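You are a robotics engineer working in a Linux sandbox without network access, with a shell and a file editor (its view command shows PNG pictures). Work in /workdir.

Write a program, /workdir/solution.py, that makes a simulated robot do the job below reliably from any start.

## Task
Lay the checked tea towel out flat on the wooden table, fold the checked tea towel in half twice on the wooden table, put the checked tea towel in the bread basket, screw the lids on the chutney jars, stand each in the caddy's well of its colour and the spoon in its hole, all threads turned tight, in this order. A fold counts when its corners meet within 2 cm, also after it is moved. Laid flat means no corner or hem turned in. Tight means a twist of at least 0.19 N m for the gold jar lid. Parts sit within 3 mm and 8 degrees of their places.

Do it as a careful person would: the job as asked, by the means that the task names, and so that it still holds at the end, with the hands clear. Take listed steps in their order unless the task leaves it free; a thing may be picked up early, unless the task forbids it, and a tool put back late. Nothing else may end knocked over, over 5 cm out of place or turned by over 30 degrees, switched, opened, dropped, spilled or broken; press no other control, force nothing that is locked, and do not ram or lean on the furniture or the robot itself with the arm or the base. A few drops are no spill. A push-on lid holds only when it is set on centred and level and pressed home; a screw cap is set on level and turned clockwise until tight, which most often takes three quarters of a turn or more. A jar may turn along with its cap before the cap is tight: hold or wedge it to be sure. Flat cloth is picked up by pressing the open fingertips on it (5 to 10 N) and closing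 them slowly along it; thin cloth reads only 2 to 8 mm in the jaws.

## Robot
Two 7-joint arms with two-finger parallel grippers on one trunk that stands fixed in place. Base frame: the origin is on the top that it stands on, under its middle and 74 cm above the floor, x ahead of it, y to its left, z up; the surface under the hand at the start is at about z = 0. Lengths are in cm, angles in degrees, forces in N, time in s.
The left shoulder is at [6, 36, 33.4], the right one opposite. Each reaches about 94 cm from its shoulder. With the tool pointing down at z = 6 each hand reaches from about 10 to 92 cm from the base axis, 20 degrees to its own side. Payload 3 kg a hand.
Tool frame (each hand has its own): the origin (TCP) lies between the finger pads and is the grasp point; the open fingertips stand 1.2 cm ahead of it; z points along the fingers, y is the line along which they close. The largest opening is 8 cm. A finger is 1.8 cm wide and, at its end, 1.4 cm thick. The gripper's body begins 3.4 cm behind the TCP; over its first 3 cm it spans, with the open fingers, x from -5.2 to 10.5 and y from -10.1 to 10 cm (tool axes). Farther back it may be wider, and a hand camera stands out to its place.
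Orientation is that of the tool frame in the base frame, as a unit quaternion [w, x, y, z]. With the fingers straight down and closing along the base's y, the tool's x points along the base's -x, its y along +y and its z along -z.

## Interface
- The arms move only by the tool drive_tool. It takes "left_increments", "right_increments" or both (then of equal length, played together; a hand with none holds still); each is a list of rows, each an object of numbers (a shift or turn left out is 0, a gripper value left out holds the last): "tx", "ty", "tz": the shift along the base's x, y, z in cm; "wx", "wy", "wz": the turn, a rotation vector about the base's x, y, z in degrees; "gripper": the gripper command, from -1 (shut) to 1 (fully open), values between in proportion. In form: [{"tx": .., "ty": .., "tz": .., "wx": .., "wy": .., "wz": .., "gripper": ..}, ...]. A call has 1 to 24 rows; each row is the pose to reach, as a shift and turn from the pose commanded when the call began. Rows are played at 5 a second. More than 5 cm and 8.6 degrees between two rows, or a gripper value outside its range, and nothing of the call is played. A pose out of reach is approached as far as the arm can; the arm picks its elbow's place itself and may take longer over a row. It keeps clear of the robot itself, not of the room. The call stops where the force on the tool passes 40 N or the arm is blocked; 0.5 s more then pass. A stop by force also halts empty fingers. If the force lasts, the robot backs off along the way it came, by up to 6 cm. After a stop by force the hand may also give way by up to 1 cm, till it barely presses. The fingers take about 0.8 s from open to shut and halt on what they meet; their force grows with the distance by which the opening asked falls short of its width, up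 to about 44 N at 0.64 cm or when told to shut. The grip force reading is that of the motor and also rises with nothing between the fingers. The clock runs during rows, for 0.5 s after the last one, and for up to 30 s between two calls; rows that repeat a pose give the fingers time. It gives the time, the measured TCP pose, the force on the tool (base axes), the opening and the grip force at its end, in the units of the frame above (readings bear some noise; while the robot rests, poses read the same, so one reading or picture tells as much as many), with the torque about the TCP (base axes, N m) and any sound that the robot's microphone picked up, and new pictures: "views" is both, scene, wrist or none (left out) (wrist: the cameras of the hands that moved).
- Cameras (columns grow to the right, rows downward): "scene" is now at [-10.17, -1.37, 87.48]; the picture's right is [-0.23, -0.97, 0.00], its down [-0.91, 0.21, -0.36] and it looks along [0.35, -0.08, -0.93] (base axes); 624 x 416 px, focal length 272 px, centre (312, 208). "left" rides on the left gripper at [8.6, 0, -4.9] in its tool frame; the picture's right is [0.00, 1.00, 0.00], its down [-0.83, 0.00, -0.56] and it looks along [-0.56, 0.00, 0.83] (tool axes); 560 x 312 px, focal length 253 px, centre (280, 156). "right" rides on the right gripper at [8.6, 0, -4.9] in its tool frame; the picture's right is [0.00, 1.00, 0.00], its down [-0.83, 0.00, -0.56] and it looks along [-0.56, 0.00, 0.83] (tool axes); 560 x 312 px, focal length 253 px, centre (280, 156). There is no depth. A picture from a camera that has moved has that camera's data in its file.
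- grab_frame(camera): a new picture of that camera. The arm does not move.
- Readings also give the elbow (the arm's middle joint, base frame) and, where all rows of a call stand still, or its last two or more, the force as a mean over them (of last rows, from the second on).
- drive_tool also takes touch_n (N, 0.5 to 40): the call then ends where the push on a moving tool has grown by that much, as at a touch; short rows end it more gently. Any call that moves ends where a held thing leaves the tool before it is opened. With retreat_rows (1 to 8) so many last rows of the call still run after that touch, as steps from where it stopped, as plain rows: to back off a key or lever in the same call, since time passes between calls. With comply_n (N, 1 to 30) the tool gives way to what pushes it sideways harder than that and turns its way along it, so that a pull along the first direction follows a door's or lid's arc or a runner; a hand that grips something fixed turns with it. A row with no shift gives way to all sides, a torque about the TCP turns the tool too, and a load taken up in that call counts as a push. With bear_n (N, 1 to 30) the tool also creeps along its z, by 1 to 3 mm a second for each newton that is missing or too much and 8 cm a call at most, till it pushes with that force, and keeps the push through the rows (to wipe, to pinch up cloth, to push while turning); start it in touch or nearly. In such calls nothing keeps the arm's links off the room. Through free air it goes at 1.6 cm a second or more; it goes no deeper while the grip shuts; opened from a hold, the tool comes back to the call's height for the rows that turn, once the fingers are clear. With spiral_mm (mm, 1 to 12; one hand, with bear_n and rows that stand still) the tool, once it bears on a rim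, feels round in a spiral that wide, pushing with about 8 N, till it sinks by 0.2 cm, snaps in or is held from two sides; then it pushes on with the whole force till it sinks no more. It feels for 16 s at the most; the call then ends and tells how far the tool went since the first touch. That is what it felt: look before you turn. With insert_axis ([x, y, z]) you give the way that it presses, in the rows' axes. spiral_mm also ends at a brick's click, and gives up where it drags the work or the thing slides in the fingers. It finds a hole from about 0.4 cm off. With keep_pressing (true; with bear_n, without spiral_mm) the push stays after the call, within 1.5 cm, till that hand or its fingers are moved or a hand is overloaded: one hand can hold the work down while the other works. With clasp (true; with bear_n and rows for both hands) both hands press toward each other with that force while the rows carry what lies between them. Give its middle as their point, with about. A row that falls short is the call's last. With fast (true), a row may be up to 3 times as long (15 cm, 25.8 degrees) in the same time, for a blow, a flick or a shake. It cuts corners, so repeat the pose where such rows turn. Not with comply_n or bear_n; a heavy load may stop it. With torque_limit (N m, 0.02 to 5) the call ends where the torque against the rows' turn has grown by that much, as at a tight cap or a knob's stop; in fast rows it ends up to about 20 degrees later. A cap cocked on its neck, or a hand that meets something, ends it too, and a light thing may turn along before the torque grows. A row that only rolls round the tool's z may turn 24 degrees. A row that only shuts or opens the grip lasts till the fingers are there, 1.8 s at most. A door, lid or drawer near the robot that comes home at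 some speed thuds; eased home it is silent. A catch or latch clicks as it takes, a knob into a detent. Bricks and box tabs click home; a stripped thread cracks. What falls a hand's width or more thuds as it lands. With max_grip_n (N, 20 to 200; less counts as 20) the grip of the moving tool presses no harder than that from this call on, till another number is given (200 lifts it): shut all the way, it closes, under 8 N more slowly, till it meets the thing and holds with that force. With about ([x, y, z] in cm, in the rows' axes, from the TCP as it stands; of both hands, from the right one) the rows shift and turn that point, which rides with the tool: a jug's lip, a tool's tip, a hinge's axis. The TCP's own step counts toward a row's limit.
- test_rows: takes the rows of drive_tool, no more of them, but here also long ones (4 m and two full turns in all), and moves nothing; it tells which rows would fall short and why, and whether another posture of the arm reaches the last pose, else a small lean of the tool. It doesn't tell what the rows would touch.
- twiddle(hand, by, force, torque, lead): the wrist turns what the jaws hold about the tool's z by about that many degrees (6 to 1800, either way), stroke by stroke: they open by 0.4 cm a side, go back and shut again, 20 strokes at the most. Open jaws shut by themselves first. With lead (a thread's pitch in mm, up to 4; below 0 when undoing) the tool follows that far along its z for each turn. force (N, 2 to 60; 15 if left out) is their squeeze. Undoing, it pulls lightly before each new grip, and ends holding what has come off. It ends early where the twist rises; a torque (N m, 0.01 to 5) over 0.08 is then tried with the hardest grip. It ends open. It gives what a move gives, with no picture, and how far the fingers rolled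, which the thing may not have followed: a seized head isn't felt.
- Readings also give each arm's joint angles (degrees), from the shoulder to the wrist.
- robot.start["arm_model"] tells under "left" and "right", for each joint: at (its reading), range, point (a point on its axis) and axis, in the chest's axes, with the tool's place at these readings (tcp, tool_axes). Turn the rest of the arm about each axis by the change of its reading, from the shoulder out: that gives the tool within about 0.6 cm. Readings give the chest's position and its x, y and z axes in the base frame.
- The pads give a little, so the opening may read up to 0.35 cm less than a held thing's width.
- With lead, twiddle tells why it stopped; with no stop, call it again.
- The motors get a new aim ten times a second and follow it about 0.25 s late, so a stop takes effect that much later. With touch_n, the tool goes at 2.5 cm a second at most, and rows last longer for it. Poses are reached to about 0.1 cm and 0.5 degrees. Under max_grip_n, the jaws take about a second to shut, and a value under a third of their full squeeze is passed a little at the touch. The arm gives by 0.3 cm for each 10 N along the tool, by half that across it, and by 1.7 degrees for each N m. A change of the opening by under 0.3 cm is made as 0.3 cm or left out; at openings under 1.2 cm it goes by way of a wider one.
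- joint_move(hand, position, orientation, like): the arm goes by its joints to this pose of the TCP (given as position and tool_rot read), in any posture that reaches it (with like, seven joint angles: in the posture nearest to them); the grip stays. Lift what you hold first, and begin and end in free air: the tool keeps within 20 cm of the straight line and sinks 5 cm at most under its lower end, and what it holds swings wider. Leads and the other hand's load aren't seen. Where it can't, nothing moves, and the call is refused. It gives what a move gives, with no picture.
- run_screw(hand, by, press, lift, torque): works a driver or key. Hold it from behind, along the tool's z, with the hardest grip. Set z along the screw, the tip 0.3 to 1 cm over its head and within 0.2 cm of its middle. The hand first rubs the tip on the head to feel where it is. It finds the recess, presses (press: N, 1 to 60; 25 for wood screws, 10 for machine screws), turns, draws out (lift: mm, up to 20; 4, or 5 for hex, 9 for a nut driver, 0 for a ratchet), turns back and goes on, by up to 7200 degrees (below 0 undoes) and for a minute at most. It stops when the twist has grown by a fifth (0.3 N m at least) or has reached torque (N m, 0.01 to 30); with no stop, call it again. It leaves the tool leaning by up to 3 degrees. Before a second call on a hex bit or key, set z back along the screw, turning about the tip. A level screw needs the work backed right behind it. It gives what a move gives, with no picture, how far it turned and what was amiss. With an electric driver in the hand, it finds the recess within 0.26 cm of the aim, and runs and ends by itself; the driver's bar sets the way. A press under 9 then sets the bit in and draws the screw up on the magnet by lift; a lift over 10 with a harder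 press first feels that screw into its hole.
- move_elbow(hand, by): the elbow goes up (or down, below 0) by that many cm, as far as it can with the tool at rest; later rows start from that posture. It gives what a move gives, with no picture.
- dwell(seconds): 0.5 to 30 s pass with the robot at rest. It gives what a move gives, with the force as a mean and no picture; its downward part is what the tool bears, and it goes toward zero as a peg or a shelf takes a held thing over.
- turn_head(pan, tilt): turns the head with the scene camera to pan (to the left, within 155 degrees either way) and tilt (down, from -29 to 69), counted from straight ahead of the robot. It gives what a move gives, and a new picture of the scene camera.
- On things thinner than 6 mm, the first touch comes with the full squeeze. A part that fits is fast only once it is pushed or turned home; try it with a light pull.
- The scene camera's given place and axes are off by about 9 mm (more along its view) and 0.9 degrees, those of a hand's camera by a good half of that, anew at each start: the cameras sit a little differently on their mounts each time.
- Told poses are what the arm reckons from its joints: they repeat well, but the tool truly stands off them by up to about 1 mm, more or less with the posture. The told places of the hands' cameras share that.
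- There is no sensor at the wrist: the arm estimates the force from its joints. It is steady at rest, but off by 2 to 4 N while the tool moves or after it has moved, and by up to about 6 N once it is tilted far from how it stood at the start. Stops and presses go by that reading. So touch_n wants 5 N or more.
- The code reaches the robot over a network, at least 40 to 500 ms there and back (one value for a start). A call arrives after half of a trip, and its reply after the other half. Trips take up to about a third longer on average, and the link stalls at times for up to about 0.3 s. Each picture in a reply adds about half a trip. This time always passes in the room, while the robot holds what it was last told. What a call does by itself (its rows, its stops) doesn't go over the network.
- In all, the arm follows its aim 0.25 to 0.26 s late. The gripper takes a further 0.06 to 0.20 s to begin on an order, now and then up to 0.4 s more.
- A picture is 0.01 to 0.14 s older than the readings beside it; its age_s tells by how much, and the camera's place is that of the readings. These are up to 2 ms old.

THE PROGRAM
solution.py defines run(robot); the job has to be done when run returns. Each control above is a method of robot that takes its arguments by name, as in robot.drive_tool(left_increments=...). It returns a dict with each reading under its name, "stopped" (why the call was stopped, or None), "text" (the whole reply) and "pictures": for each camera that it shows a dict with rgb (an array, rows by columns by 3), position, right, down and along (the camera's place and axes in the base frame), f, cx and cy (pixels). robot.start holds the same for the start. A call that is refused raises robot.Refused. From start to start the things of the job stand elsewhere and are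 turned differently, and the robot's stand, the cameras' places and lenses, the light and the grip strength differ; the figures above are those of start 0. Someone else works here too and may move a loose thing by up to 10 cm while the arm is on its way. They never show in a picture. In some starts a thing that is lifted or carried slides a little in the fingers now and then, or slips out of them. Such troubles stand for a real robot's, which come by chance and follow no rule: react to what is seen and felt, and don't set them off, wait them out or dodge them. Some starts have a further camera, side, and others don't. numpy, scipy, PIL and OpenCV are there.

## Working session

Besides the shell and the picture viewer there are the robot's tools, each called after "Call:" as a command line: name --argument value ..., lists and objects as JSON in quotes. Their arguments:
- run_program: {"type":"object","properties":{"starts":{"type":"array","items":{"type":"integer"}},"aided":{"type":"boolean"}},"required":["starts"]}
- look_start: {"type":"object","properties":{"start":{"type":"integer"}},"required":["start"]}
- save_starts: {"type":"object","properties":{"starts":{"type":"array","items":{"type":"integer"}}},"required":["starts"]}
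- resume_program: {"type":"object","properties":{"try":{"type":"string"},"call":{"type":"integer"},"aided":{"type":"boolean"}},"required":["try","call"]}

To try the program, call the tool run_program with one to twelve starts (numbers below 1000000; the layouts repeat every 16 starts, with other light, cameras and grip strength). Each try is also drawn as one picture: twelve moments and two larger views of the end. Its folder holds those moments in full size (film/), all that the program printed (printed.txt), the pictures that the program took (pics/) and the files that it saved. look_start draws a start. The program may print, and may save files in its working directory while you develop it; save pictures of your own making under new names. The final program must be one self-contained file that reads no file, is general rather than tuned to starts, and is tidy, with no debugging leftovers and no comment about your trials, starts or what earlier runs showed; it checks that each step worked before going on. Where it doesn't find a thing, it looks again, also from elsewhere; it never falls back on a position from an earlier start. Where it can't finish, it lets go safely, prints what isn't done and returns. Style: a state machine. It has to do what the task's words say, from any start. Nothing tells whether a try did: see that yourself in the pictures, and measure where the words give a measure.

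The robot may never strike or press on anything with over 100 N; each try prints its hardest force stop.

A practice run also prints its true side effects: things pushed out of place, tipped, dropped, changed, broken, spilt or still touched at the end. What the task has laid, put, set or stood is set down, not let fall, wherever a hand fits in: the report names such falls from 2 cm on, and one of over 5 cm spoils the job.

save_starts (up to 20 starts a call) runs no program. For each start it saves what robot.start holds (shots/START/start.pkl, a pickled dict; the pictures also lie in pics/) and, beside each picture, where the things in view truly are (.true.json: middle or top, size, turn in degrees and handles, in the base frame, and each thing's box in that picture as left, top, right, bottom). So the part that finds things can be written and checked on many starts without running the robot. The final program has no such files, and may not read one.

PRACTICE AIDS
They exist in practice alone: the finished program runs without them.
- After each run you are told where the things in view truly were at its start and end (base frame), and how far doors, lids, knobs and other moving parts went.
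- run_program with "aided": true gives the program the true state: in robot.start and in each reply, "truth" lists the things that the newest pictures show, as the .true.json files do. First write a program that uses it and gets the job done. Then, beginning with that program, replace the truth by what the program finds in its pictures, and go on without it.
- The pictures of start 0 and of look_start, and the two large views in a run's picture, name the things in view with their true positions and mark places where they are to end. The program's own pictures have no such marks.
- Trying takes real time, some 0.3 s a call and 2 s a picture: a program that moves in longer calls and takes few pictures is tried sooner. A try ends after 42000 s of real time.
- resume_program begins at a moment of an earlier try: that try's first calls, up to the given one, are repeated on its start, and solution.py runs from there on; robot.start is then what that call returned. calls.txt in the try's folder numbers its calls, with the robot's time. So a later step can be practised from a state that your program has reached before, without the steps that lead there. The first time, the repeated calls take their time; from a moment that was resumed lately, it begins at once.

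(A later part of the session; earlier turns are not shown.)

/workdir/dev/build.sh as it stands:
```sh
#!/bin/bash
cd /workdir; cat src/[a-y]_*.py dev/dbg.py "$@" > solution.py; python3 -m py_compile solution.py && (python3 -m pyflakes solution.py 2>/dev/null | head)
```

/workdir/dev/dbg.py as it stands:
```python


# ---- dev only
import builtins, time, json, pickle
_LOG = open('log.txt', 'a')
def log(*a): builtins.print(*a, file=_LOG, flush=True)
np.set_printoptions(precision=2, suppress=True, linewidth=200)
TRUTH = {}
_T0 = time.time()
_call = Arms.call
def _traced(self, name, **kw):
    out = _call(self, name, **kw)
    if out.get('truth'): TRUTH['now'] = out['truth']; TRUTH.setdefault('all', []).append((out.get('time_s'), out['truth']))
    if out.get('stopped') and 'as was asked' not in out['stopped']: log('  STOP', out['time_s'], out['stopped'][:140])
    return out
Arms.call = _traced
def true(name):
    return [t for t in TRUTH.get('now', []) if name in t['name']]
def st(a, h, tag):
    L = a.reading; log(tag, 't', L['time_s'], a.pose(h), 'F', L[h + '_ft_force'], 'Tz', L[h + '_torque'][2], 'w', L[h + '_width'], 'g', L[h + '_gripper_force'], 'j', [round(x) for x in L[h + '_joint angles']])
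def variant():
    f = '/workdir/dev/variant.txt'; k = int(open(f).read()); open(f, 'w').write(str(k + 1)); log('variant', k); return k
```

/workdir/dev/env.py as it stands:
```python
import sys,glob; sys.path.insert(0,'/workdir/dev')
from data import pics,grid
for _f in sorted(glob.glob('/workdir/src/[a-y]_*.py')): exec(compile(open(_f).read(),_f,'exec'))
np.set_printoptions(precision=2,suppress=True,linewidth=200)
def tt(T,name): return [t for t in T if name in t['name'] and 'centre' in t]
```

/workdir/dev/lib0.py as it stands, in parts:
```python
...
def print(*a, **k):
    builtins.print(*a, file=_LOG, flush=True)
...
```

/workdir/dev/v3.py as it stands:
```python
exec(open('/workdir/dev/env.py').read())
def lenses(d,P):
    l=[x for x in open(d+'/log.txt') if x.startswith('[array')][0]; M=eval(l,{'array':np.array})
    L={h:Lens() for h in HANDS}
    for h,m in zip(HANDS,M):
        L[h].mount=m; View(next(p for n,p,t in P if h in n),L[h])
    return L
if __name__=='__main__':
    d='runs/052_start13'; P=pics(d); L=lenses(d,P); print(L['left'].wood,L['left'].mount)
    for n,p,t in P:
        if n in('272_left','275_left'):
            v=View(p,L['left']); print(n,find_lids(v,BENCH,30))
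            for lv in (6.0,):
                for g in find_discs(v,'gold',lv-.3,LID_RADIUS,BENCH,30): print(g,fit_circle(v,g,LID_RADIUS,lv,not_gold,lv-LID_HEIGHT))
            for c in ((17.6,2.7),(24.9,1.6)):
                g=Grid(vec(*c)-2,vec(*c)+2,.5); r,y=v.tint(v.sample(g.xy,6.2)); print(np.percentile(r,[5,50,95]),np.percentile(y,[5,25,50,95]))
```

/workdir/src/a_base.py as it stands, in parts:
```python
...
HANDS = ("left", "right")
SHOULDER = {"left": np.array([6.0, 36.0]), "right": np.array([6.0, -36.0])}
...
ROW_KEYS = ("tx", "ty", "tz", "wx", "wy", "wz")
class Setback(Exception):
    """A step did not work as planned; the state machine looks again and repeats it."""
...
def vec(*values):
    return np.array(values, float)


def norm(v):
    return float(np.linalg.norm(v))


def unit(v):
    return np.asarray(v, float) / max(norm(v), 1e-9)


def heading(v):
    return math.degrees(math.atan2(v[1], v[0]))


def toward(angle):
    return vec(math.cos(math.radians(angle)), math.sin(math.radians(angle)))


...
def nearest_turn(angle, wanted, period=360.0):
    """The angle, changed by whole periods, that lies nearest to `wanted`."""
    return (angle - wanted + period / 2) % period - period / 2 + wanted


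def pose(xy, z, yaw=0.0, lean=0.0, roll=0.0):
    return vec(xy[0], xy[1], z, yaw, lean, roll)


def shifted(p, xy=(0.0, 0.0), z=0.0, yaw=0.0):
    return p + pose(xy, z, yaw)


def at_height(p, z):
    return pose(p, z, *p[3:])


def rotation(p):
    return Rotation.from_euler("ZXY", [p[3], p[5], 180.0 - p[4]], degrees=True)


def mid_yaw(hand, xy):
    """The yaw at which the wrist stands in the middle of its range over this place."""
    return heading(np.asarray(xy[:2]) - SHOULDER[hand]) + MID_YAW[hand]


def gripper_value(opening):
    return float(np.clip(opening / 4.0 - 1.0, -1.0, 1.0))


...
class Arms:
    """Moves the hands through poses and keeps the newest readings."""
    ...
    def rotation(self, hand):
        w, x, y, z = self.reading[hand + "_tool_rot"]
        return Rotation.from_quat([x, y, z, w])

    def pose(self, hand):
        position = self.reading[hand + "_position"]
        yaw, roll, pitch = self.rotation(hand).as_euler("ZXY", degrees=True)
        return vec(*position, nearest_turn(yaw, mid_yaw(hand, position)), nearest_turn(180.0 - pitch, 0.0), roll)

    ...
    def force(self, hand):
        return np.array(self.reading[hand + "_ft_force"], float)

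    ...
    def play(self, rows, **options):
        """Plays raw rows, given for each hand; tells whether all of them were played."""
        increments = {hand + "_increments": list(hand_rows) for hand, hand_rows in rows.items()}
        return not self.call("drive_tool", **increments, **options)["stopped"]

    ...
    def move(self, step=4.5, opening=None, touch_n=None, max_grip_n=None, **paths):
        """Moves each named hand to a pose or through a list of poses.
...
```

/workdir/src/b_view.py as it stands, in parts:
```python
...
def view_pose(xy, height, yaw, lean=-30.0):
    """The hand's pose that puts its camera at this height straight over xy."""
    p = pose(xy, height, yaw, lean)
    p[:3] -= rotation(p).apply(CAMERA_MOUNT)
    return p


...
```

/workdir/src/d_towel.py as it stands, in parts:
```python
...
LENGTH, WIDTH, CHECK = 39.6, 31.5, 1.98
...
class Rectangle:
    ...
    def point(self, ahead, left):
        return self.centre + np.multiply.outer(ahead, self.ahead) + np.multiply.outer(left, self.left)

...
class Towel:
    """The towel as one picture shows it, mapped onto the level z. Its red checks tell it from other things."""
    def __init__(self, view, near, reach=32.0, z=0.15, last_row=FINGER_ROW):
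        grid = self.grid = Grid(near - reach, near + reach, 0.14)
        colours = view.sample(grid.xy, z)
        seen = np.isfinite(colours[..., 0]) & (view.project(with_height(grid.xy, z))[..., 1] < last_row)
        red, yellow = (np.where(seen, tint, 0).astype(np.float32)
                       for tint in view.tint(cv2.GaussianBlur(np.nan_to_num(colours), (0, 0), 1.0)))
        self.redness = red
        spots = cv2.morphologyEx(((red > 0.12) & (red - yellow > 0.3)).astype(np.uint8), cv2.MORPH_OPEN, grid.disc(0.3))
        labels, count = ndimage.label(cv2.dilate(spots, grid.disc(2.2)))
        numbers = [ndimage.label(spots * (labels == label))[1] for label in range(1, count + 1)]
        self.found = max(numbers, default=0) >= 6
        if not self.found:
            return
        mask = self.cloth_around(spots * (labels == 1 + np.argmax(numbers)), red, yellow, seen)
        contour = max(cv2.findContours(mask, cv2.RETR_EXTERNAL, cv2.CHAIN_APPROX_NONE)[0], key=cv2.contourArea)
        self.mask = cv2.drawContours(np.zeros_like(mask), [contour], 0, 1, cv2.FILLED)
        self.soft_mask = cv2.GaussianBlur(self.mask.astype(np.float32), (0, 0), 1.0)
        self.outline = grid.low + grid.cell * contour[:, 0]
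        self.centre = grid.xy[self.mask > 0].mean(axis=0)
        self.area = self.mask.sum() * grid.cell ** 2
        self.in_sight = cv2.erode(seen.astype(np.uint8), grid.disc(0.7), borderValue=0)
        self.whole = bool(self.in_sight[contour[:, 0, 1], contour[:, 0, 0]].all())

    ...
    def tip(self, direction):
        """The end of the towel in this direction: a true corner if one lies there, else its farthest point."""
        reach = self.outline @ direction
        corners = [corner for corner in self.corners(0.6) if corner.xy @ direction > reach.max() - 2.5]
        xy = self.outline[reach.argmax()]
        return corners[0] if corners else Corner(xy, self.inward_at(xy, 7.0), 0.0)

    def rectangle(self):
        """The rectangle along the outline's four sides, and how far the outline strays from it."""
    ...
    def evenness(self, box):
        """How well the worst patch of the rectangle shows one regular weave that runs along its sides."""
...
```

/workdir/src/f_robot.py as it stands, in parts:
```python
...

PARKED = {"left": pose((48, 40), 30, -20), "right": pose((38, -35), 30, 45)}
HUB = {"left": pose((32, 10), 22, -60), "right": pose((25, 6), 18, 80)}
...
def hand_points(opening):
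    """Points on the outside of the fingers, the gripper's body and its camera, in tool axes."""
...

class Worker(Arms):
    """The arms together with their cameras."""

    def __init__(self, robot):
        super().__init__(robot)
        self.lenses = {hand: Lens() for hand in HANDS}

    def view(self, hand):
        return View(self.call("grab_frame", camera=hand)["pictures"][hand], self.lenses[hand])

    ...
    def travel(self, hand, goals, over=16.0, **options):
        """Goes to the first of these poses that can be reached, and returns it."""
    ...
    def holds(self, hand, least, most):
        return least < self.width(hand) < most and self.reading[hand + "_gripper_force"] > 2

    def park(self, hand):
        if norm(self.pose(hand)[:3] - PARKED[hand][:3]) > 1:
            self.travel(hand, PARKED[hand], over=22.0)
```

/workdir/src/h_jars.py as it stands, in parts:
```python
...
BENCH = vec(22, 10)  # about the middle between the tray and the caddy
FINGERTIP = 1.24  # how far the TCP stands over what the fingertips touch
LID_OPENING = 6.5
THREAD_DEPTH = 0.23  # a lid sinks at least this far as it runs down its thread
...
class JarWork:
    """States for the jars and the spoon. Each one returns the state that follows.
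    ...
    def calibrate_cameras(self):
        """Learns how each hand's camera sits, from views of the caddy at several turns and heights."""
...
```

View /tmp/m.png

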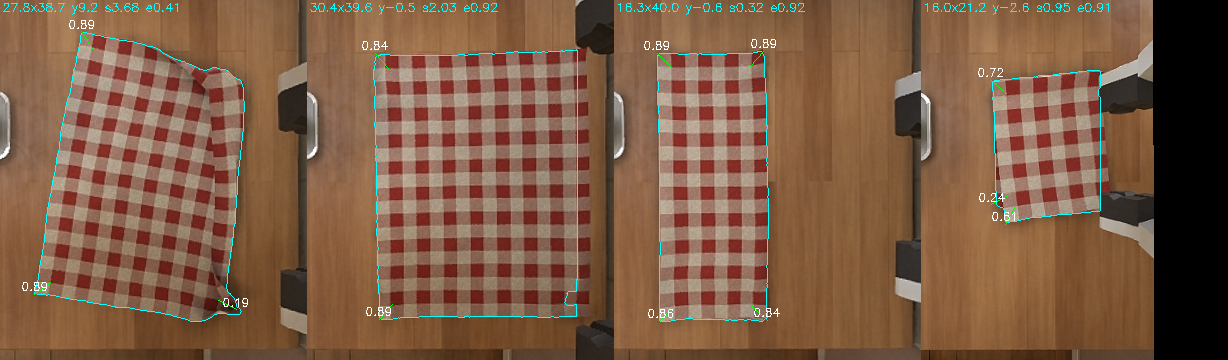

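```bash
cd /workdir; sed -i 's/max(numbers, default=0) >= 6/max(numbers, default=0) >= 3/' src/d_towel.py
cat >> src/f_robot.py <<'E'

    def pinch(self, grasps, opening, layers=1, sweep=None):
        """Presses the open fingertips on flat cloth and closes them slowly along it.

        With `sweep`, a direction, the finger on that side stays put and the other one goes the whole way.
        """
        touch = {hand: contact_height(p, layers) for hand, p in grasps.items()}
        self.move(**{hand: at_height(p, touch[hand] + 2.5) for hand, p in grasps.items()}, opening=opening, step=3.0)
        descent = [{"tz": z - 2.5} for z in (1.5, 0.8, 0.45, 0.3, 0.2, 0.1, 0.0, -0.1, -0.2, -0.27, -0.27)]
        self.play({hand: descent for hand in grasps})
        rise = {hand: float(np.clip(self.pose(hand)[2] - touch[hand], -0.15, 0.6)) for hand in grasps}
        for _ in range(3):
            widths = np.r_[np.linspace(opening, 0, math.ceil(opening / 0.72) + 1)[1:], 0, 0]
            shifts = np.outer((opening - np.maximum(widths, min(0.8, opening))) / 2, (0, 0) if sweep is None else sweep)
            if self.play({hand: [{"gripper": gripper_value(width), "tx": x + 0.001 * i, "ty": y, "tz": rise[hand]}
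                                 for i, (width, (x, y)) in enumerate(zip(widths, shifts))] for hand in grasps}):
                break
            opening, rise = max(0.1, *(self.width(hand) for hand in grasps)), dict.fromkeys(grasps, -0.1)
        self.move(**{hand: at_height(self.pose(hand), touch[hand] + 2.0) for hand in grasps}, opening=0, step=1.5)
        self.check_cloth(*grasps)

    def has_cloth(self, hand):
        return self.holds(hand, 0.1, 2.5)

    def check_cloth(self, *hands):
        for hand in hands:
            if not self.has_cloth(hand):
                raise Setback(f"the {hand} hand has no hold on the towel")

    def carry(self, step=3.0, **paths):
        self.move(step=step, opening=0, **paths)
        self.check_cloth(*paths)

    def release(self, hands, opening=3.5, z=12.0):
        """Opens the fingers and raises the hands straight up."""
        self.play({hand: [{"gripper": gripper_value(opening)}] for hand in hands})
        self.move(**{hand: at_height(self.pose(hand), max(z, self.pose(hand)[2])) for hand in hands})
E
python3 - <<'E'
p='/workdir/src/f_robot.py'; s=open(p).read()
s=s.replace('''class Worker(Arms):''','''def contact_height(p, layers):
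    """How high the TCP stands when the fingertips meet so many layers of cloth."""
    lean = math.radians(abs(p[4]))
    return FINGERTIP * math.cos(lean) + 0.9 * math.sin(lean) + 0.1 + 0.06 * layers


class Worker(Arms):''')
s=s.replace('''PARKED = {''','''FINGERTIP = 1.24  # how far the TCP stands over what the fingertips touch
PARKED = {''')
open(p,'w').write(s)
p='/workdir/src/h_jars.py'; s=open(p).read()
s=s.replace('''FINGERTIP = 1.24  # how far the TCP stands over what the fingertips touch\n''','')
open(p,'w').write(s)
E
cat > src/g_towel.py <<'E'


# ---------------------------------------------------------------- the towel

CLEAR_AREA = vec(57.0, 28.3)  # the middle of the free part of the table that both hands reach
HANG_HEIGHT = 53.0
CORNER_INSET, EDGE_INSET = 3.3, 3.9
CRUMPLED, FLAT, HALVED, QUARTERED, IN_BASKET = range(5)


def abreast(span, stations):
    """Paths for both hands side by side along y, from stations (x, y of the middle, z, tilt toward +x, lean).

    The lean tips the right hand, and with it its camera, over the towel and away from what stands beside it.
    """
    return {"left": [pose((x, y + span / 2), z, -90, 0, tilt) for x, y, z, tilt, _ in stations],
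            "right": [pose((x, y - span / 2), z, 90, -lean, -tilt) for x, y, z, tilt, lean in stations]}


def hanging_from(xy, z=HANG_HEIGHT):
    """The left hand's pose for holding the towel up over a place, leaning outward to keep the wrist low."""
    return pose(xy, z, heading(np.asarray(xy) - SHOULDER["left"]), 50 * z / HANG_HEIGHT)


class TowelWork:
    """States for the towel. Each one returns the state that follows.

    The towel is hung from one corner to find the opposite one, stretched between these two to bring
    out a third, and spread from a long edge. It is folded by lifting it at the crease to be, so that
    both halves hang alike, and dragging it down onto the table.
    """

    def __init__(self, worker):
        self.worker = worker
        self.stage = CRUMPLED
        self.place = CLEAR_AREA  # where the towel was last seen
        self.towel = None
        self.box = None
        self.misses = 0  # pinches in a row that caught nothing
        self.smoothed = 0

    def undone(self):
        return ["laying the towel flat", "folding the towel once", "folding the towel again",
                "putting the towel in the basket"][self.stage:]

    # ---- looking

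    def look(self, hand, xy, height, reach=32.0):
        """The towel as seen from above a place."""
        outward = heading(xy - SHOULDER[hand])
        yaws = [0.0] if norm(xy - CLEAR_AREA) < 1 else outward + vec(0, -35, 35, -70)
        self.worker.travel(hand, [view_pose(xy - 0.16 * height * toward(yaw), height, yaw, -18.5) for yaw in yaws], 14.0)
        return Towel(self.worker.view(hand), xy, reach)

    def find_towel(self):
        """Looks from one place after another till a picture shows all of the towel."""
        self.worker.park("right")
        places = [self.place, CLEAR_AREA, vec(35, 0), vec(28, -22), vec(30, 30)]
        for _ in range(8):
            xy = places.pop(0)
            with contextlib.suppress(OutOfReach):
                towel = self.look("left", CLEAR_AREA if norm(xy - CLEAR_AREA) < 12 else xy, 47 if xy[1] > 0 else 42)
                if towel.found and towel.area > 60:
                    self.towel, self.place = towel, towel.centre
                    if towel.whole or norm(towel.centre - xy) < 3:
                        return towel
                    places.insert(0, towel.centre)
            places.append(xy)
        raise Setback("the towel is not to be seen")

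    def confirm(self, hand, corner):
        """The same corner as the hand's camera sees it from close by."""
        towel = Towel(self.worker.view(hand), corner.xy, 14.0)
        if not towel.found or np.linalg.norm(towel.outline - corner.xy, axis=1).min() > 2.5:
            raise Setback("the towel is no longer where it was")
        return next((seen for seen in towel.corners() if norm(seen.xy - corner.xy) < 2.0), corner)

    # ---- handling

    def pinch(self, grasps, opening, **options):
        self.misses += 1
        self.worker.pinch(grasps, opening, **options)
        self.misses = 0

    def pinch_corner(self, hand, corner, yaw):
        """Pinches a corner across its axis, a little wider and farther in after each miss."""
        extra = 0.5 * min(self.misses, 3)

        def grasp(seen, z):
            return pose(seen.xy + (CORNER_INSET + extra) * toward(seen.inward), z, nearest_turn(seen.inward, yaw, 180))

        self.worker.travel(hand, grasp(corner, 13), over=13, opening=4.5 + extra)
        self.pinch({hand: grasp(self.confirm(hand, corner), 0)}, 4.5 + extra)

    def tauten(self, longest):
        """Draws the left hand away from the right till the cloth pulls; returns how far apart they end."""
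        worker = self.worker
        left, right = worker.pose("left"), worker.pose("right")
        if not worker.move(left=pose((left[0], right[1] + longest), *left[2:]), step=0.4, opening=0, touch_n=6):
            worker.move(left=shifted(worker.pose("left"), (0, -1.0)), opening=0)
        worker.check_cloth(*HANDS)
        return worker.pose("left")[1] - right[1]

    def near_edge(self, towel):
        """The two true corners of a long edge that faces the robot, the right one first, or None."""
        for right, left in itertools.permutations(towel.corners(), 2):
            along = heading(left.xy - right.xy)
            turns = (nearest_turn(right.inward - along + 45, 0), nearest_turn(left.inward - along + 135, 0))
            if (LENGTH - 3.5 < norm(left.xy - right.xy) < LENGTH + 1 and abs(along - 90) < 30
                    and max(map(abs, turns)) < 22 and right.xy[0] < 54):
                return right, left
        return None

    # ---- states

    def survey(self):
        towel = self.find_towel()
        self.stage = CRUMPLED
        if self.near_edge(towel):
            return self.lay_flat
        return self.hang_from_corner

    def hang_from_corner(self):
        """Lifts the towel by one corner and trails it down, so that the opposite corner comes to lie at its end."""
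        worker, towel = self.worker, self.towel
        corners = [corner for corner in towel.corners(0.6) if 42 < norm(corner.xy - SHOULDER["left"]) < 78]
        corner = corners[0] if corners else towel.tip(unit(CLEAR_AREA + vec(5, -10) - towel.centre))
        self.pinch_corner("left", corner, mid_yaw("left", corner.xy) + 30)
        start, held = vec(41, -6), worker.pose("left")
        over = np.clip(towel.centre, (34, -24), (49, 36))
        worker.carry(left=[at_height(held, 8), hanging_from((held[:2] + over) / 2, 26), hanging_from(over),
                           hanging_from((41, max(over[1] / 2, -6))), hanging_from(start)], step=4.0)
        worker.carry(left=[hanging_from((43, 2), 47), pose((48, 25), 31, -70, 20), pose((50, 47), 15, -90)], step=3.5)
        self.place = CLEAR_AREA
        return self.stretch_diagonal

    def stretch_diagonal(self):
        """Takes the towel's end with the right hand and lays it down from its diagonal, the side corners trailing."""
        worker = self.worker
        towel = self.look("right", vec(47, 15), 32)
        if not towel.found:
            raise Setback("the towel's end is not to be seen")
        self.pinch_corner("right", towel.tip(vec(0, -1)), 90)
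        worker.carry(**abreast(33, [(47, 27.5, 18, 0, 0), (47, 24, 31, 0, 0)]))
        span = self.tauten(46)
        y = 7.5 + span / 2
        worker.carry(**abreast(span, [(56, y, 31, 25, 15), (71, y, 31, 55, 15)]), step=4.0)
        worker.carry(**abreast(span, [(71, y, 25, 55, 20), (65, y, 21, 40, 20), (55, y, 12, 15, 15),
                                      (46, y - 1, 4.5, 0, 5), (40.5, y - 3, 3, 0, 0)]), step=2.5)
        worker.release(["left"])
        return self.spread_from_edge

    def spread_from_edge(self):
        """Takes the corner that shares a long edge with the held one, and spreads the towel away from the robot."""
        worker = self.worker
        self.towel = towel = self.look("left", CLEAR_AREA, 47)
        held = worker.pose("right")[:2]
        corners = [corner for corner in towel.corners() if 31.5 < norm(corner.xy - held) < 40
                   and corner.xy[0] > held[0] + 8] if towel.found else []
        if not corners:
            worker.release(["right"])
            return self.survey
        self.pinch_corner("left", corners[0], -40)
        worker.carry(left=[at_height(worker.pose("left"), 8)], right=[pose((44, 10), 10, 90)])
        worker.carry(**abreast(29, [(48, 24.5, 22, 0, 0), (44, 24, 35, 0, 0)]))
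        span = self.tauten(38.5)
        paths = abreast(span, [(40, 27.5, 35, 0, 0), (40, 27.5, 29, 0, 0), (60, 27.5, 22, 30, 15)])
        paths["left"] += [pose((68, 44), z, -30, 15) for z in (13, 3.5)]
        paths["right"] += [pose((66, 17), z, 50, 20) for z in (13, 3.5)]
        worker.carry(**paths)
        worker.release(HANDS)
        return self.survey

    def lay_flat(self):
        """Takes the clean near edge by both ends and lays the towel down toward the robot."""
        worker = self.worker
        corners = dict(zip(("right", "left"), self.near_edge(self.towel)))
        opening = 4.5 + 0.3 * min(self.misses, 3)

        def grasp(hand, corner, z):
            side = 1 if hand == "right" else -1
            along, inward = corner.inward + 45 * side, corner.inward - 45 * side
            xy = corner.xy + 2.0 * toward(along) + (EDGE_INSET - 2.25) * toward(inward)
            return pose(xy, z, nearest_turn(along, 90 * side))

        worker.move(**{hand: [at_height(grasp(hand, corner, 0), z) for z in (26, 13)]
                       for hand, corner in corners.items()}, opening=opening)
        self.pinch({hand: grasp(hand, self.confirm(hand, corner), 0) for hand, corner in corners.items()}, opening)
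        span, y = LENGTH - 4.2, CLEAR_AREA[1]
        worker.carry(**abreast(min(span, norm(worker.pose("left")[:2] - worker.pose("right")[:2])),
                               [(47, y, 18, 0, 0), (52, y, 33, 15, 15)]), step=4.0)
        worker.carry(**abreast(span, [(72, y, 33, 55, 15)]), step=4.0)
        worker.carry(**abreast(span, [(72, y, 29, 55, 15), (67, y, 26, 45, 15), (57, y, 16.5, 20, 10),
                                      (46, y, 5, 0, 0), (42.5, y, 1.75, 0, 0)]), step=2.5)
        wipe = [(0, 0, 0), (0.6, 0, 1.25), (1.25, 0, 2.5), (1.25, 0, 2.5), (2.6, 0, 2.5), (3.9, 0, 2.5),
                (5.25, 0, 2.5), (5.25, 2, 2.5), (4.25, 6, 2.5), (2.25, 10, 2.5)]
        worker.play({hand: [{"tx": -x, "tz": z, "gripper": gripper_value(w)} for x, z, w in wipe] for hand in HANDS})
        self.smoothed = 0
        return self.smooth

    def smooth(self):
        """Slides the towel by its far edge, which draws out what is tucked under at the near one."""
        worker = self.worker
        box = self.box = self.find_towel().rectangle()[0]
        press = pose(box.point(box.depth / 2 - 2.2, 0), 0, box.yaw, 15)
        press[2] = contact_height(press, 1) - 0.33
        worker.move(left=[at_height(press, 12), at_height(press, 3)], opening=8.0)
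        worker.move(left=press, step=0.3)
        worker.play({"left": [dict(zip(ROW_KEYS, 0.7 * i * box.ahead)) for i in range(1, 6)]})
        worker.move(left=shifted(worker.pose("left"), (-1, 0), 10))
        self.smoothed += 1
        self.find_towel()
        return None

    def recover(self):
        """Lays down what the hands still hold, and gets them clear."""
        worker = self.worker
        for hand, end in (("right", pose((44, 12), 3.5, 90)), ("left", pose((52, 42), 3.5, -90))):
            if worker.has_cloth(hand) and worker.pose(hand)[2] > 6:
                worker.move(**{hand: [at_height(end, min(worker.pose(hand)[2], 35)), end]}, step=3.0)
            if worker.pose(hand)[2] < 12:
                worker.release([hand])
E
cat > dev/leaf.py <<'E'
exec(open('/workdir/dev/env.py').read())
WR=np.array([(r*np.cos(a),r*np.sin(a),z) for a in np.arange(0,6.3,.5) for r,z in((4.5,-11),(5,-16),(6,-21),(6,-27))])
def gap(p,w=1):
    P=rotation(p).apply(np.r_[hand_points(w),WR])+p[:3]
    leaf=np.max([P[:,1]-2.6,P[:,2]-26.6,(P[:,2]-2.1*(P[:,0]-50.3))/2.33],axis=0).min()
    jar=np.max([P[:,0]-34,P[:,2]-5.7,14-P[:,1],P[:,1]-27],axis=0).min()
    return np.array([leaf,78.3-P[:,0].max(),P[24:,2].min(),jar])
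def check(name,paths):
    for h,P in paths.items():
        P=np.array(P); G=np.array([gap(a+(b-a)*t) for a,b in zip(P,P[1:]) for t in np.linspace(0,1,8)])
        print(name,h,'leaf wall table jar',G.min(0),'seg',G.argmin(0)//8)
if __name__=='__main__':
    span=43;y=7.5+span/2
    check('diag',abreast(span,[(47,y,31,0,0),(56, y, 31, 25, 15), (71, y, 31, 55, 15),(71, y, 25, 55, 20), (65, y, 21, 40, 20), (55, y, 12, 15, 15),(46, y - 1, 4.5, 0, 5), (40.5, y - 3, 3, 0, 0)]))
    p=abreast(35, [(40, 27.5, 35, 0, 0), (40, 27.5, 29, 0, 0), (60, 27.5, 22, 30, 15)]);p["left"] += [pose((68, 44), z, -30, 15) for z in (13, 3.5)];p["right"] += [pose((66, 17), z, 50, 20) for z in (13, 3.5)]
    check('rough',p); y=28.3
    check('final',abreast(35.4,[(47, y, 18, 0, 0), (52, y, 33, 15, 15),(72, y, 33, 55, 15),(72, y, 29, 55, 15), (67, y, 26, 45, 15), (57, y, 16.5, 20, 10),(46, y, 5, 0, 0), (42.5, y, 1.75, 0, 0),(37.3, y, 1.75, 0, 0)]))
E
python3 dev/leaf.py
```

```text
diag left leaf wall table jar [38.96  4.23  6.4  15.1 ] seg [6 1 6 6]
diag right leaf wall table jar [0.02 3.17 6.4  3.8 ] seg [6 2 6 5]
rough left leaf wall table jar [31.46  3.29  5.22 15.47] seg [2 2 3 1]
rough right leaf wall table jar [ 0.58  3.3   4.19 15.11] seg [2 2 3 1]
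final left leaf wall table jar [37.46  3.23  5.15 13.6 ] seg [0 1 6 5]
final right leaf wall table jar [2.7  2.46 5.15 0.2 ] seg [4 1 6 6]
```

```bash
cd /workdir; python3 - <<'E'
p='src/g_towel.py'; s=open(p).read()
s=s.replace('''        worker.carry(**abreast(span, [(71, y, 25, 55, 20), (65, y, 21, 40, 20), (55, y, 12, 15, 15),
                                      (46, y - 1, 4.5, 0, 5), (40.5, y - 3, 3, 0, 0)]), step=2.5)
''','''        paths = abreast(span, [(71, y, 25, 55, 20), (65, y, 21, 40, 20), (55, y, 12, 15, 15), (45, y, 4.5, 0, 5)])
        paths["left"].append(pose((41, 47), 3, -90))
        paths["right"].append(pose((40, 7), 3, 90))
        worker.carry(**paths, step=2.5)
''')
s=s.replace("y = 7.5 + span / 2","y = 8.0 + span / 2")
s=s.replace('''        paths["left"] += [pose((68, 44), z, -30, 15) for z in (13, 3.5)]
        paths["right"] += [pose((66, 17), z, 50, 20) for z in (13, 3.5)]
''','''        paths["left"] += [pose((62, 45), 20, -90, 0, 25), pose((68, 44), 12, -30, 15), pose((68, 44), 3.5, -30, 15)]
        paths["right"] += [pose((61, 16), 20, 80, -5, -25), pose((66, 18), 12, 50, 20), pose((66, 18), 3.5, 50, 20)]
''')
a=s.index("        wipe = ["); b=s.index("        self.smoothed = 0\n        return self.smooth")
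s=s[:a]+'''        worker.play({hand: [{"tx": -w / 2, "gripper": gripper_value(w)} for w in (0, 1.25, 2.5, 2.5)] for hand in HANDS})
        worker.release(HANDS, 2.5)
'''+s[b:]
s=s.replace("(42.5, y, 1.75, 0, 0)","(43, y, 1.75, 0, 0)")
open(p,'w').write(s)
E
cat > dev/c1.py <<'E'
MOUNTS = {}
def tw():
    t = true('towel'); return '' if not t else 'open %.2f top %.1f ' % (t[0]['lies_open'], t[0]['top_z']) + str(t[0]['own_corners']).replace(' ', '')
def instrument(w, T):
    _look = TowelWork.look
    def look(self, hand, xy, *a, **k):
        r = _look(self, hand, xy, *a, **k); s = ''
        if r.found:
            b, st = r.rectangle(); s = '%s %.1fx%.1f y%.1f s%.2f e%.2f' % (b.centre, b.depth, b.breadth, b.yaw, st, r.evenness(b) if min(b.depth, b.breadth) > 8 else 0) + ' ' + ' '.join('(%.1f,%.1f|%.2f)' % (*c.xy, c.likeness) for c in r.corners(.6))
        log('   look', hand[0], r.found and r.whole, s, '\n        ', tw()); return r
    TowelWork.look = look
    _p = Worker.pinch
    def pinch(self, g, *a, **k):
        try: return _p(self, g, *a, **k)
        finally: log('   pinch', *['%s %s w%.2f' % (h[0], g[h][[0, 1, 3]], self.width(h)) for h in g])
    Worker.pinch = pinch
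    _t = TowelWork.tauten
    def taut(self, l):
        r = _t(self, l); log('   taut %.1f' % r, w.force('left')); return r
    TowelWork.tauten = taut
def machine(w, T, state, limit=14, stop=()):
    n = 0
    while state and n < limit and state.__name__ not in stop:
        n += 1; log(state.__name__, w.reading['time_s'], 'call', NCALL[0])
        try: state = state()
        except Setback as e:
            log('SETBACK', e)
            try: T.recover()
            except Setback as e: log('SETBACK in recover', e)
            state = T.survey
    log('end', w.reading['time_s'], 'call', NCALL[0], round(time.time() - _T0))
    pickle.dump(TRUTH.get('all'), open('truth.pkl', 'wb'))
def run(robot):
    w = Worker(robot); J = JarWork(w); T = TowelWork(w); instrument(w, T)
    J.calibrate_cameras(); log([l.mount for l in w.lenses.values()]); log('wood', [l.wood for l in w.lenses.values()])
    T.place = vec(26, -22)
    machine(w, T, T.survey)
E
cat >> dev/dbg.py <<'E'
NCALL = [0]
def _count(robot_call):
    def f(self, *a, **k):
        NCALL[0] += 1; return robot_call(self, *a, **k)
    return f
Arms.call = _count(Arms.call); Arms.reaches = _count(Arms.reaches)
E
dev/build.sh dev/c1.py
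```

```text
(no output)
```

Call:
run_program --starts '[1,4,5,9,12,13]' --aided true

```text
start 1: the program ran to its end; ended at 252 s after 663 calls; force stops 0; side effects: none; picture: runs/053_start1/film.png
truly, at the start (base frame, cm): checked tea towel middle [22.6, -24.2, 1.8], its own corners [[19.6, -16.6, 0.1], [14.1, -22.2, 2.0], [29.0, -35.4, 0.3], [36.9, -20.6, 0.1]], 31% lying open; wooden table top [36.9, -26.2, 0.0], turned -90.0 degrees; wooden caddy middle [23.9, 1.7, 1.2], turned -74.0 degrees; cilantro chutney jar middle [30.9, 18.0, 3.0], turned -93.0 degrees; tomato chutney jar middle [23.2, 18.5, 3.0], turned -93.0 degrees; chutney spoon middle [19.1, 15.5, 6.3], turned -93.0 degrees; gold jar lid middle [15.4, 18.9, 1.1], turned -93.0 degrees; gold jar lid middle [7.6, 19.4, 1.1], turned -93.0 degrees; leaflet middle [63.5, -19.4, 13.3], turned -84.0 degrees; bread basket middle [16.4, -58.5, 2.0], turned -92.0 degrees
truly, at the end (base frame, cm): checked tea towel middle [22.6, -24.2, 1.8], its own corners [[19.6, -16.6, 0.1], [14.1, -22.2, 2.0], [29.0, -35.4, 0.3], [36.9, -20.6, 0.1]], 31% lying open; wooden table top [36.9, -26.2, 0.0], turned -90.0 degrees; wooden caddy middle [23.9, 1.7, 1.2], turned -74.0 degrees; cilantro chutney jar middle [30.9, 18.0, 3.0], turned -93.0 degrees; tomato chutney jar middle [23.2, 18.5, 3.0], turned -93.0 degrees; chutney spoon middle [19.1, 15.5, 6.3], turned -93.0 degrees; gold jar lid middle [15.4, 18.9, 1.1], turned -93.0 degrees; gold jar lid middle [7.6, 19.4, 1.1], turned -93.0 degrees; leaflet middle [63.5, -19.4, 13.3], turned -84.0 degrees; bread basket middle [16.4, -58.5, 2.0], turned -92.0 degrees

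start 4: the program ran to its end; ended at 409 s after 663 calls; force stops 0; side effects: none; picture: runs/053_start4/film.png
truly, at the start (base frame, cm): checked tea towel middle [22.6, -24.2, 1.8], its own corners [[19.6, -16.6, 0.1], [14.1, -22.2, 2.0], [29.0, -35.4, 0.3], [36.9, -20.6, 0.1]], 31% lying open; wooden table top [36.9, -26.2, 0.0], turned -90.0 degrees; bread basket top [20.5, -56.4, 0.5], turned -84.0 degrees; wooden caddy middle [23.6, 2.9, 1.2], turned -89.0 degrees; cilantro chutney jar middle [30.8, 17.1, 3.0], turned -97.0 degrees; tomato chutney jar middle [23.0, 18.1, 3.0], turned -97.0 degrees; chutney spoon middle [18.8, 15.4, 6.3], turned -97.0 degrees; gold jar lid middle [15.3, 19.1, 1.1], turned -97.0 degrees; gold jar lid middle [7.6, 20.1, 1.1], turned -97.0 degrees; leaflet middle [64.7, -18.5, 13.3], turned -90.0 degrees; bread basket middle [20.5, -56.4, 2.0], turned -84.0 degrees
truly, at the end (base frame, cm): checked tea towel middle [22.6, -24.2, 1.8], its own corners [[19.6, -16.6, 0.1], [14.1, -22.2, 2.0], [29.0, -35.4, 0.3], [36.9, -20.6, 0.1]], 31% lying open; wooden table top [36.9, -26.2, 0.0], turned -90.0 degrees; bread basket top [20.5, -56.4, 0.5], turned -84.0 degrees; wooden caddy middle [23.6, 2.9, 1.2], turned -89.0 degrees; cilantro chutney jar middle [30.8, 17.1, 3.0], turned -97.0 degrees; tomato chutney jar middle [23.0, 18.1, 3.0], turned -97.0 degrees; chutney spoon middle [18.8, 15.4, 6.3], turned -97.0 degrees; gold jar lid middle [15.3, 19.1, 1.1], turned -97.0 degrees; gold jar lid middle [7.6, 20.1, 1.1], turned -97.0 degrees; leaflet middle [64.7, -18.5, 13.3], turned -90.0 degrees; bread basket middle [20.5, -56.4, 2.0], turned -84.0 degrees

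start 5: the program ran to its end; ended at 230 s after 663 calls; force stops 0; side effects: none; picture: runs/053_start5/film.png
truly, at the start (base frame, cm): checked tea towel middle [22.6, -24.2, 1.8], its own corners [[19.6, -16.6, 0.1], [14.1, -22.2, 2.0], [29.0, -35.4, 0.3], [36.9, -20.6, 0.1]], 31% lying open; wooden table top [36.9, -26.2, 0.0], turned -90.0 degrees; wooden caddy middle [19.7, 2.0, 1.2], turned -118.0 degrees; cilantro chutney jar middle [31.1, 17.5, 3.0], turned -90.0 degrees; tomato chutney jar middle [23.3, 17.5, 3.0], turned -90.0 degrees; chutney spoon middle [19.4, 14.3, 6.3], turned -90.0 degrees; gold jar lid middle [15.5, 17.5, 1.1], turned -90.0 degrees; gold jar lid middle [7.7, 17.5, 1.1], turned -90.0 degrees; leaflet middle [63.0, -19.5, 13.3], turned -85.0 degrees; bread basket middle [17.9, -57.8, 2.0], turned -83.0 degrees
truly, at the end (base frame, cm): checked tea towel middle [22.6, -24.2, 1.8], its own corners [[19.6, -16.6, 0.1], [14.1, -22.2, 2.0], [29.0, -35.4, 0.3], [36.9, -20.6, 0.1]], 31% lying open; wooden table top [36.9, -26.2, 0.0], turned -90.0 degrees; wooden caddy middle [19.7, 2.0, 1.2], turned -118.0 degrees; cilantro chutney jar middle [31.1, 17.5, 3.0], turned -90.0 degrees; tomato chutney jar middle [23.3, 17.5, 3.0], turned -90.0 degrees; chutney spoon middle [19.4, 14.3, 6.3], turned -90.0 degrees; gold jar lid middle [15.5, 17.5, 1.1], turned -90.0 degrees; gold jar lid middle [7.7, 17.5, 1.1], turned -90.0 degrees; leaflet middle [63.0, -19.5, 13.3], turned -85.0 degrees; bread basket middle [17.9, -57.8, 2.0], turned -83.0 degrees

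start 9: the program ran to its end; ended at 259 s after 663 calls; force stops 0; side effects: none; picture: runs/053_start9/film.png
truly, at the start (base frame, cm): checked tea towel middle [22.6, -24.2, 1.8], its own corners [[19.6, -16.6, 0.1], [14.1, -22.2, 2.0], [29.0, -35.4, 0.3], [36.9, -20.6, 0.1]], 31% lying open; wooden table top [36.9, -26.2, 0.0], turned -90.0 degrees; wooden caddy middle [20.8, 2.0, 1.2], turned -101.0 degrees; cilantro chutney jar middle [31.1, 17.5, 3.0], turned -90.0 degrees; tomato chutney jar middle [23.3, 17.5, 3.0], turned -90.0 degrees; chutney spoon middle [19.4, 14.3, 6.3], turned -90.0 degrees; gold jar lid middle [15.5, 17.5, 1.1], turned -90.0 degrees; gold jar lid middle [7.7, 17.5, 1.1], turned -90.0 degrees; leaflet middle [63.1, -25.7, 13.3], turned -81.0 degrees; bread basket middle [21.0, -57.7, 2.0], turned -86.0 degrees
truly, at the end (base frame, cm): checked tea towel middle [22.6, -24.2, 1.8], its own corners [[19.6, -16.6, 0.1], [14.1, -22.2, 2.0], [29.0, -35.4, 0.3], [36.9, -20.6, 0.1]], 31% lying open; wooden table top [36.9, -26.2, 0.0], turned -90.0 degrees; wooden caddy middle [20.8, 2.0, 1.2], turned -101.0 degrees; cilantro chutney jar middle [31.1, 17.5, 3.0], turned -90.0 degrees; tomato chutney jar middle [23.3, 17.5, 3.0], turned -90.0 degrees; chutney spoon middle [19.4, 14.3, 6.3], turned -90.0 degrees; gold jar lid middle [15.5, 17.5, 1.1], turned -90.0 degrees; gold jar lid middle [7.7, 17.5, 1.1], turned -90.0 degrees; leaflet middle [63.1, -25.7, 13.3], turned -81.0 degrees; bread basket middle [21.0, -57.7, 2.0], turned -86.0 degrees

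start 12: the program ran to its end; ended at 207 s after 663 calls; force stops 0; side effects: none; picture: runs/053_start12/film.png
truly, at the start (base frame, cm): checked tea towel middle [22.6, -24.2, 1.8], its own corners [[19.6, -16.6, 0.1], [14.1, -22.2, 2.0], [29.0, -35.4, 0.3], [36.9, -20.6, 0.1]], 31% lying open; wooden table top [36.9, -26.2, 0.0], turned -90.0 degrees; wooden caddy middle [22.7, 3.1, 1.2], turned -76.0 degrees; cilantro chutney jar middle [31.1, 17.5, 3.0], turned -90.0 degrees; tomato chutney jar middle [23.3, 17.5, 3.0], turned -90.0 degrees; chutney spoon middle [19.4, 14.3, 6.3], turned -90.0 degrees; gold jar lid middle [15.5, 17.5, 1.1], turned -90.0 degrees; gold jar lid middle [7.7, 17.5, 1.1], turned -90.0 degrees; leaflet middle [65.8, -21.2, 13.3], turned -92.0 degrees; bread basket middle [22.8, -56.3, 2.0], turned -83.0 degrees; narrow dish middle [19.4, 17.5, 1.3], turned -90.0 degrees
truly, at the end (base frame, cm): checked tea towel middle [22.6, -24.2, 1.8], its own corners [[19.6, -16.6, 0.1], [14.1, -22.2, 2.0], [29.0, -35.4, 0.3], [36.9, -20.6, 0.1]], 31% lying open; wooden table top [36.9, -26.2, 0.0], turned -90.0 degrees; wooden caddy middle [22.7, 3.1, 1.2], turned -76.0 degrees; cilantro chutney jar middle [31.1, 17.5, 3.0], turned -90.0 degrees; tomato chutney jar middle [23.3, 17.5, 3.0], turned -90.0 degrees; chutney spoon middle [19.4, 14.3, 6.3], turned -90.0 degrees; gold jar lid middle [15.5, 17.5, 1.1], turned -90.0 degrees; gold jar lid middle [7.7, 17.5, 1.1], turned -90.0 degrees; leaflet middle [65.8, -21.2, 13.3], turned -92.0 degrees; bread basket middle [22.8, -56.3, 2.0], turned -83.0 degrees

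start 13: the program ran to its end; ended at 369 s after 663 calls; force stops 0; side effects: none; picture: runs/053_start13/film.png
truly, at the start (base frame, cm): checked tea towel middle [22.6, -24.2, 1.8], its own corners [[19.6, -16.6, 0.1], [14.1, -22.2, 2.0], [29.0, -35.4, 0.3], [36.9, -20.6, 0.1]], 31% lying open; wooden table top [36.9, -26.2, 0.0], turned -90.0 degrees; bread basket top [20.9, -58.8, 0.5], turned -92.0 degrees; wooden caddy middle [21.2, 2.3, 1.2], turned -99.0 degrees; cilantro chutney jar middle [30.9, 23.8, 3.0], turned -78.0 degrees; tomato chutney jar middle [23.3, 22.2, 3.0], turned -78.0 degrees; chutney spoon middle [20.2, 18.2, 6.3], turned -78.0 degrees; gold jar lid middle [15.7, 20.6, 1.1], turned -78.0 degrees; gold jar lid middle [8.0, 18.9, 1.1], turned -78.0 degrees; leaflet middle [62.4, -24.8, 13.3], turned -96.0 degrees; bread basket middle [20.9, -58.8, 2.0], turned -92.0 degrees
truly, at the end (base frame, cm): checked tea towel middle [22.6, -24.2, 1.8], its own corners [[19.6, -16.6, 0.1], [14.1, -22.2, 2.0], [29.0, -35.4, 0.3], [36.9, -20.6, 0.1]], 31% lying open; wooden table top [36.9, -26.2, 0.0], turned -90.0 degrees; bread basket top [20.9, -58.8, 0.5], turned -92.0 degrees; wooden caddy middle [21.2, 2.3, 1.2], turned -99.0 degrees; cilantro chutney jar middle [30.9, 23.8, 3.0], turned -78.0 degrees; tomato chutney jar middle [23.3, 22.2, 3.0], turned -78.0 degrees; chutney spoon middle [20.2, 18.2, 6.3], turned -78.0 degrees; gold jar lid middle [15.7, 20.6, 1.1], turned -78.0 degrees; gold jar lid middle [8.0, 18.9, 1.1], turned -78.0 degrees; leaflet middle [62.4, -24.8, 13.3], turned -96.0 degrees; bread basket middle [20.9, -58.8, 2.0], turned -92.0 degrees
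```

```bash
cd /workdir; head -12 runs/053_start12/log.txt | cut -c1-200; sed -n 45,75p runs/053_start12/calls.txt | awk '{printf "%s ", $4}'; ls runs/053_start12/pics/*.png | tail -3; cat dev/kin.py
```

```text
[array([ 0.36,  0.27,  0.  ,  0.51, -0.1 , -0.18]), array([-0.09,  0.17, -0.71, -0.03,  0.1 , -0.23])]
wood [array([0.37, 0.38], dtype=float32), array([0.3 , 0.31], dtype=float32)]
survey 48.7 call 47
   look l False  
         open 0.31 top 6.3 [[19.6,-16.6,0.1],[14.1,-22.2,2.0],[29.0,-35.4,0.3],[36.9,-20.6,0.1]]
   look l False [ 22.6  -23.97] 19.8x14.6 y-22.9 s4.56 e0.25 (37.2,-20.5|0.69) 
         open 0.31 top 6.3 [[19.6,-16.6,0.1],[14.1,-22.2,2.0],[29.0,-35.4,0.3],[36.9,-20.6,0.1]]
   look l False  
         open 0.31 top 6.3 [[19.6,-16.6,0.1],[14.1,-22.2,2.0],[29.0,-35.4,0.3],[36.9,-20.6,0.1]]
   look l False  
         open 0.31 top 6.3 [[19.6,-16.6,0.1],[14.1,-22.2,2.0],[29.0,-35.4,0.3],[36.9,-20.6,0.1]]
SETBACK the towel is not to be seen
grab_frame test_rows drive_tool test_rows test_rows test_rows test_rows test_rows test_rows test_rows test_rows test_rows drive_tool grab_frame test_rows drive_tool grab_frame test_rows test_rows test_rows test_rows test_rows test_rows test_rows test_rows test_rows test_rows test_rows test_rows test_rows test_rows runs/053_start12/pics/661_left.png
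runs/053_start12/pics/681_left.png
runs/053_start12/pics/692_left.png
import numpy as np, pickle
from scipy.spatial.transform import Rotation as Rot
from scipy.optimize import least_squares
st=pickle.load(open('/workdir/shots/0/start.pkl','rb'))
AM=st['arm_model']; CH=np.array([0,0,33.4])
def rotm(a,t):
    K=np.array([[0,-a[2],a[1]],[a[2],0,-a[0]],[-a[1],a[0],0]]); return np.eye(3)+np.sin(t)*K+(1-np.cos(t))*K@K
def fk(h,q):
    m=AM[h]; R=np.eye(3); t=np.zeros(3); pts=[]; axs=[]
    for i in range(7):
        a=np.array(m['axis'][i]); a=a/np.linalg.norm(a); p=np.array(m['point'][i])
        pts.append(R@p+t+CH); axs.append(R@a)
        Ri=rotm(a,np.radians(q[i]-m['at'][i]))
        t=R@(p-Ri@p)+t; R=R@Ri
    return R@np.array(m['tcp'])+t+CH, R@np.array(m['tool_axes']).T, np.array(pts), np.array(axs)
def ik(h,p,R,q0,margin=3,w=0.002):
    rg=np.array(AM[h]['range']); lo=rg[:,0]+margin; hi=rg[:,1]-margin
    q0=np.clip(q0,lo+.01,hi-.01)
    def f(q):
        pp,RR,_,_=fk(h,q)
        return np.r_[pp-p, 20*Rot.from_matrix(RR@R.T).as_rotvec(), w*(q-q0)]
    r=least_squares(f,q0,bounds=(lo,hi))
    return r.x, np.linalg.norm(r.fun[:6])
def down(yaw=0.0, lean=0.0, roll=0.0):
    return (Rot.from_euler('z', yaw, degrees=True) * Rot.from_euler('y', -lean, degrees=True) * Rot.from_euler('x', roll, degrees=True)* Rot.from_quat([0, 1, 0, 0]))
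if __name__=='__main__':
    print(fk('left',[45.3, -32.5, 14.5, 170.9, 23.4, 50.0, 40.3])[:3])
    print(fk('right',[-22.3, -98.8, 72.8, 173.7, 76.3, 91.7, -16.0])[:3])
    for z in (1,6,12,20,30,40):
        s=''
        for r in (16,20,22,24,26,28,30,32,34,70,75,80):
            q,e=ik('right',np.array([6+r,-36,z]),down().as_matrix(),np.array([0,10,0,150,0,30,0.]))
            s+=f' r{r}:{e:.1f}({q[1]:.0f},{q[3]:.0f},{q[4]:.0f})'
        print(z,s)
```

```bash
cd /workdir; python3 - <<'E'
p='src/g_towel.py'; s=open(p).read()
a=s.index("        yaws = [0.0] if norm"); b=s.index("        return Towel(self.worker.view(hand), xy, reach)")
s=s[:a]+'''        yaws = [0.0] if norm(xy - CLEAR_AREA) < 1 else outward + vec(0, -40, 40)
        self.worker.travel(hand, [view_pose(xy - height * math.tan(math.radians(27.5 + lean)) * toward(yaw), height, yaw, lean)
                                  for lean in (-18.5, -5, 10) for yaw in yaws], over=14.0)
'''+s[b:]
s=s.replace("47 if xy[1] > 0 else 42","47 if xy[1] > 0 else 38")
open(p,'w').write(s)
s=open('dev/c1.py').read().replace("machine(w, T, T.survey)","machine(w, T, T.survey, 9)"); open('dev/c1.py','w').write(s)
E
dev/build.sh dev/c1.py
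```

```text
(no output)
```

Call:
run_program --starts '[12]' --aided true

```text
start 12: the program ran to its end; ended at 194 s after 151 calls; force stops 0; side effects: naan towel is still touched; picture: runs/054_start12/film.png
truly, at the start (base frame, cm): checked tea towel middle [22.6, -24.2, 1.8], its own corners [[19.6, -16.6, 0.1], [14.1, -22.2, 2.0], [29.0, -35.4, 0.3], [36.9, -20.6, 0.1]], 31% lying open; wooden table top [36.9, -26.2, 0.0], turned -90.0 degrees; wooden caddy middle [22.7, 3.1, 1.2], turned -76.0 degrees; cilantro chutney jar middle [31.1, 17.5, 3.0], turned -90.0 degrees; tomato chutney jar middle [23.3, 17.5, 3.0], turned -90.0 degrees; chutney spoon middle [19.4, 14.3, 6.3], turned -90.0 degrees; gold jar lid middle [15.5, 17.5, 1.1], turned -90.0 degrees; gold jar lid middle [7.7, 17.5, 1.1], turned -90.0 degrees; leaflet middle [65.8, -21.2, 13.3], turned -92.0 degrees; bread basket middle [22.8, -56.3, 2.0], turned -83.0 degrees; narrow dish middle [19.4, 17.5, 1.3], turned -90.0 degrees
truly, at the end (base frame, cm): checked tea towel middle [48.9, 38.6, 4.1], its own corners [[40.3, 24.1, 0.1], [43.4, 22.6, 0.1], [45.6, 50.3, 11.1], [47.6, 45.1, 8.9]], 30% lying open; wooden table top [36.9, -26.2, 0.0], turned -90.0 degrees; wooden caddy middle [22.7, 3.1, 1.2], turned -76.0 degrees; cilantro chutney jar middle [31.1, 17.5, 3.0], turned -90.0 degrees; tomato chutney jar middle [23.3, 17.5, 3.0], turned -90.0 degrees; chutney spoon middle [19.4, 14.3, 6.3], turned -90.0 degrees; gold jar lid middle [15.5, 17.5, 1.1], turned -90.0 degrees; gold jar lid middle [7.7, 17.5, 1.1], turned -90.0 degrees; leaflet middle [65.8, -21.2, 13.3], turned -92.0 degrees; bread basket middle [22.8, -56.3, 2.0], turned -83.0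 degrees; narrow dish middle [19.4, 17.5, 1.3], turned -90.0 degrees
```

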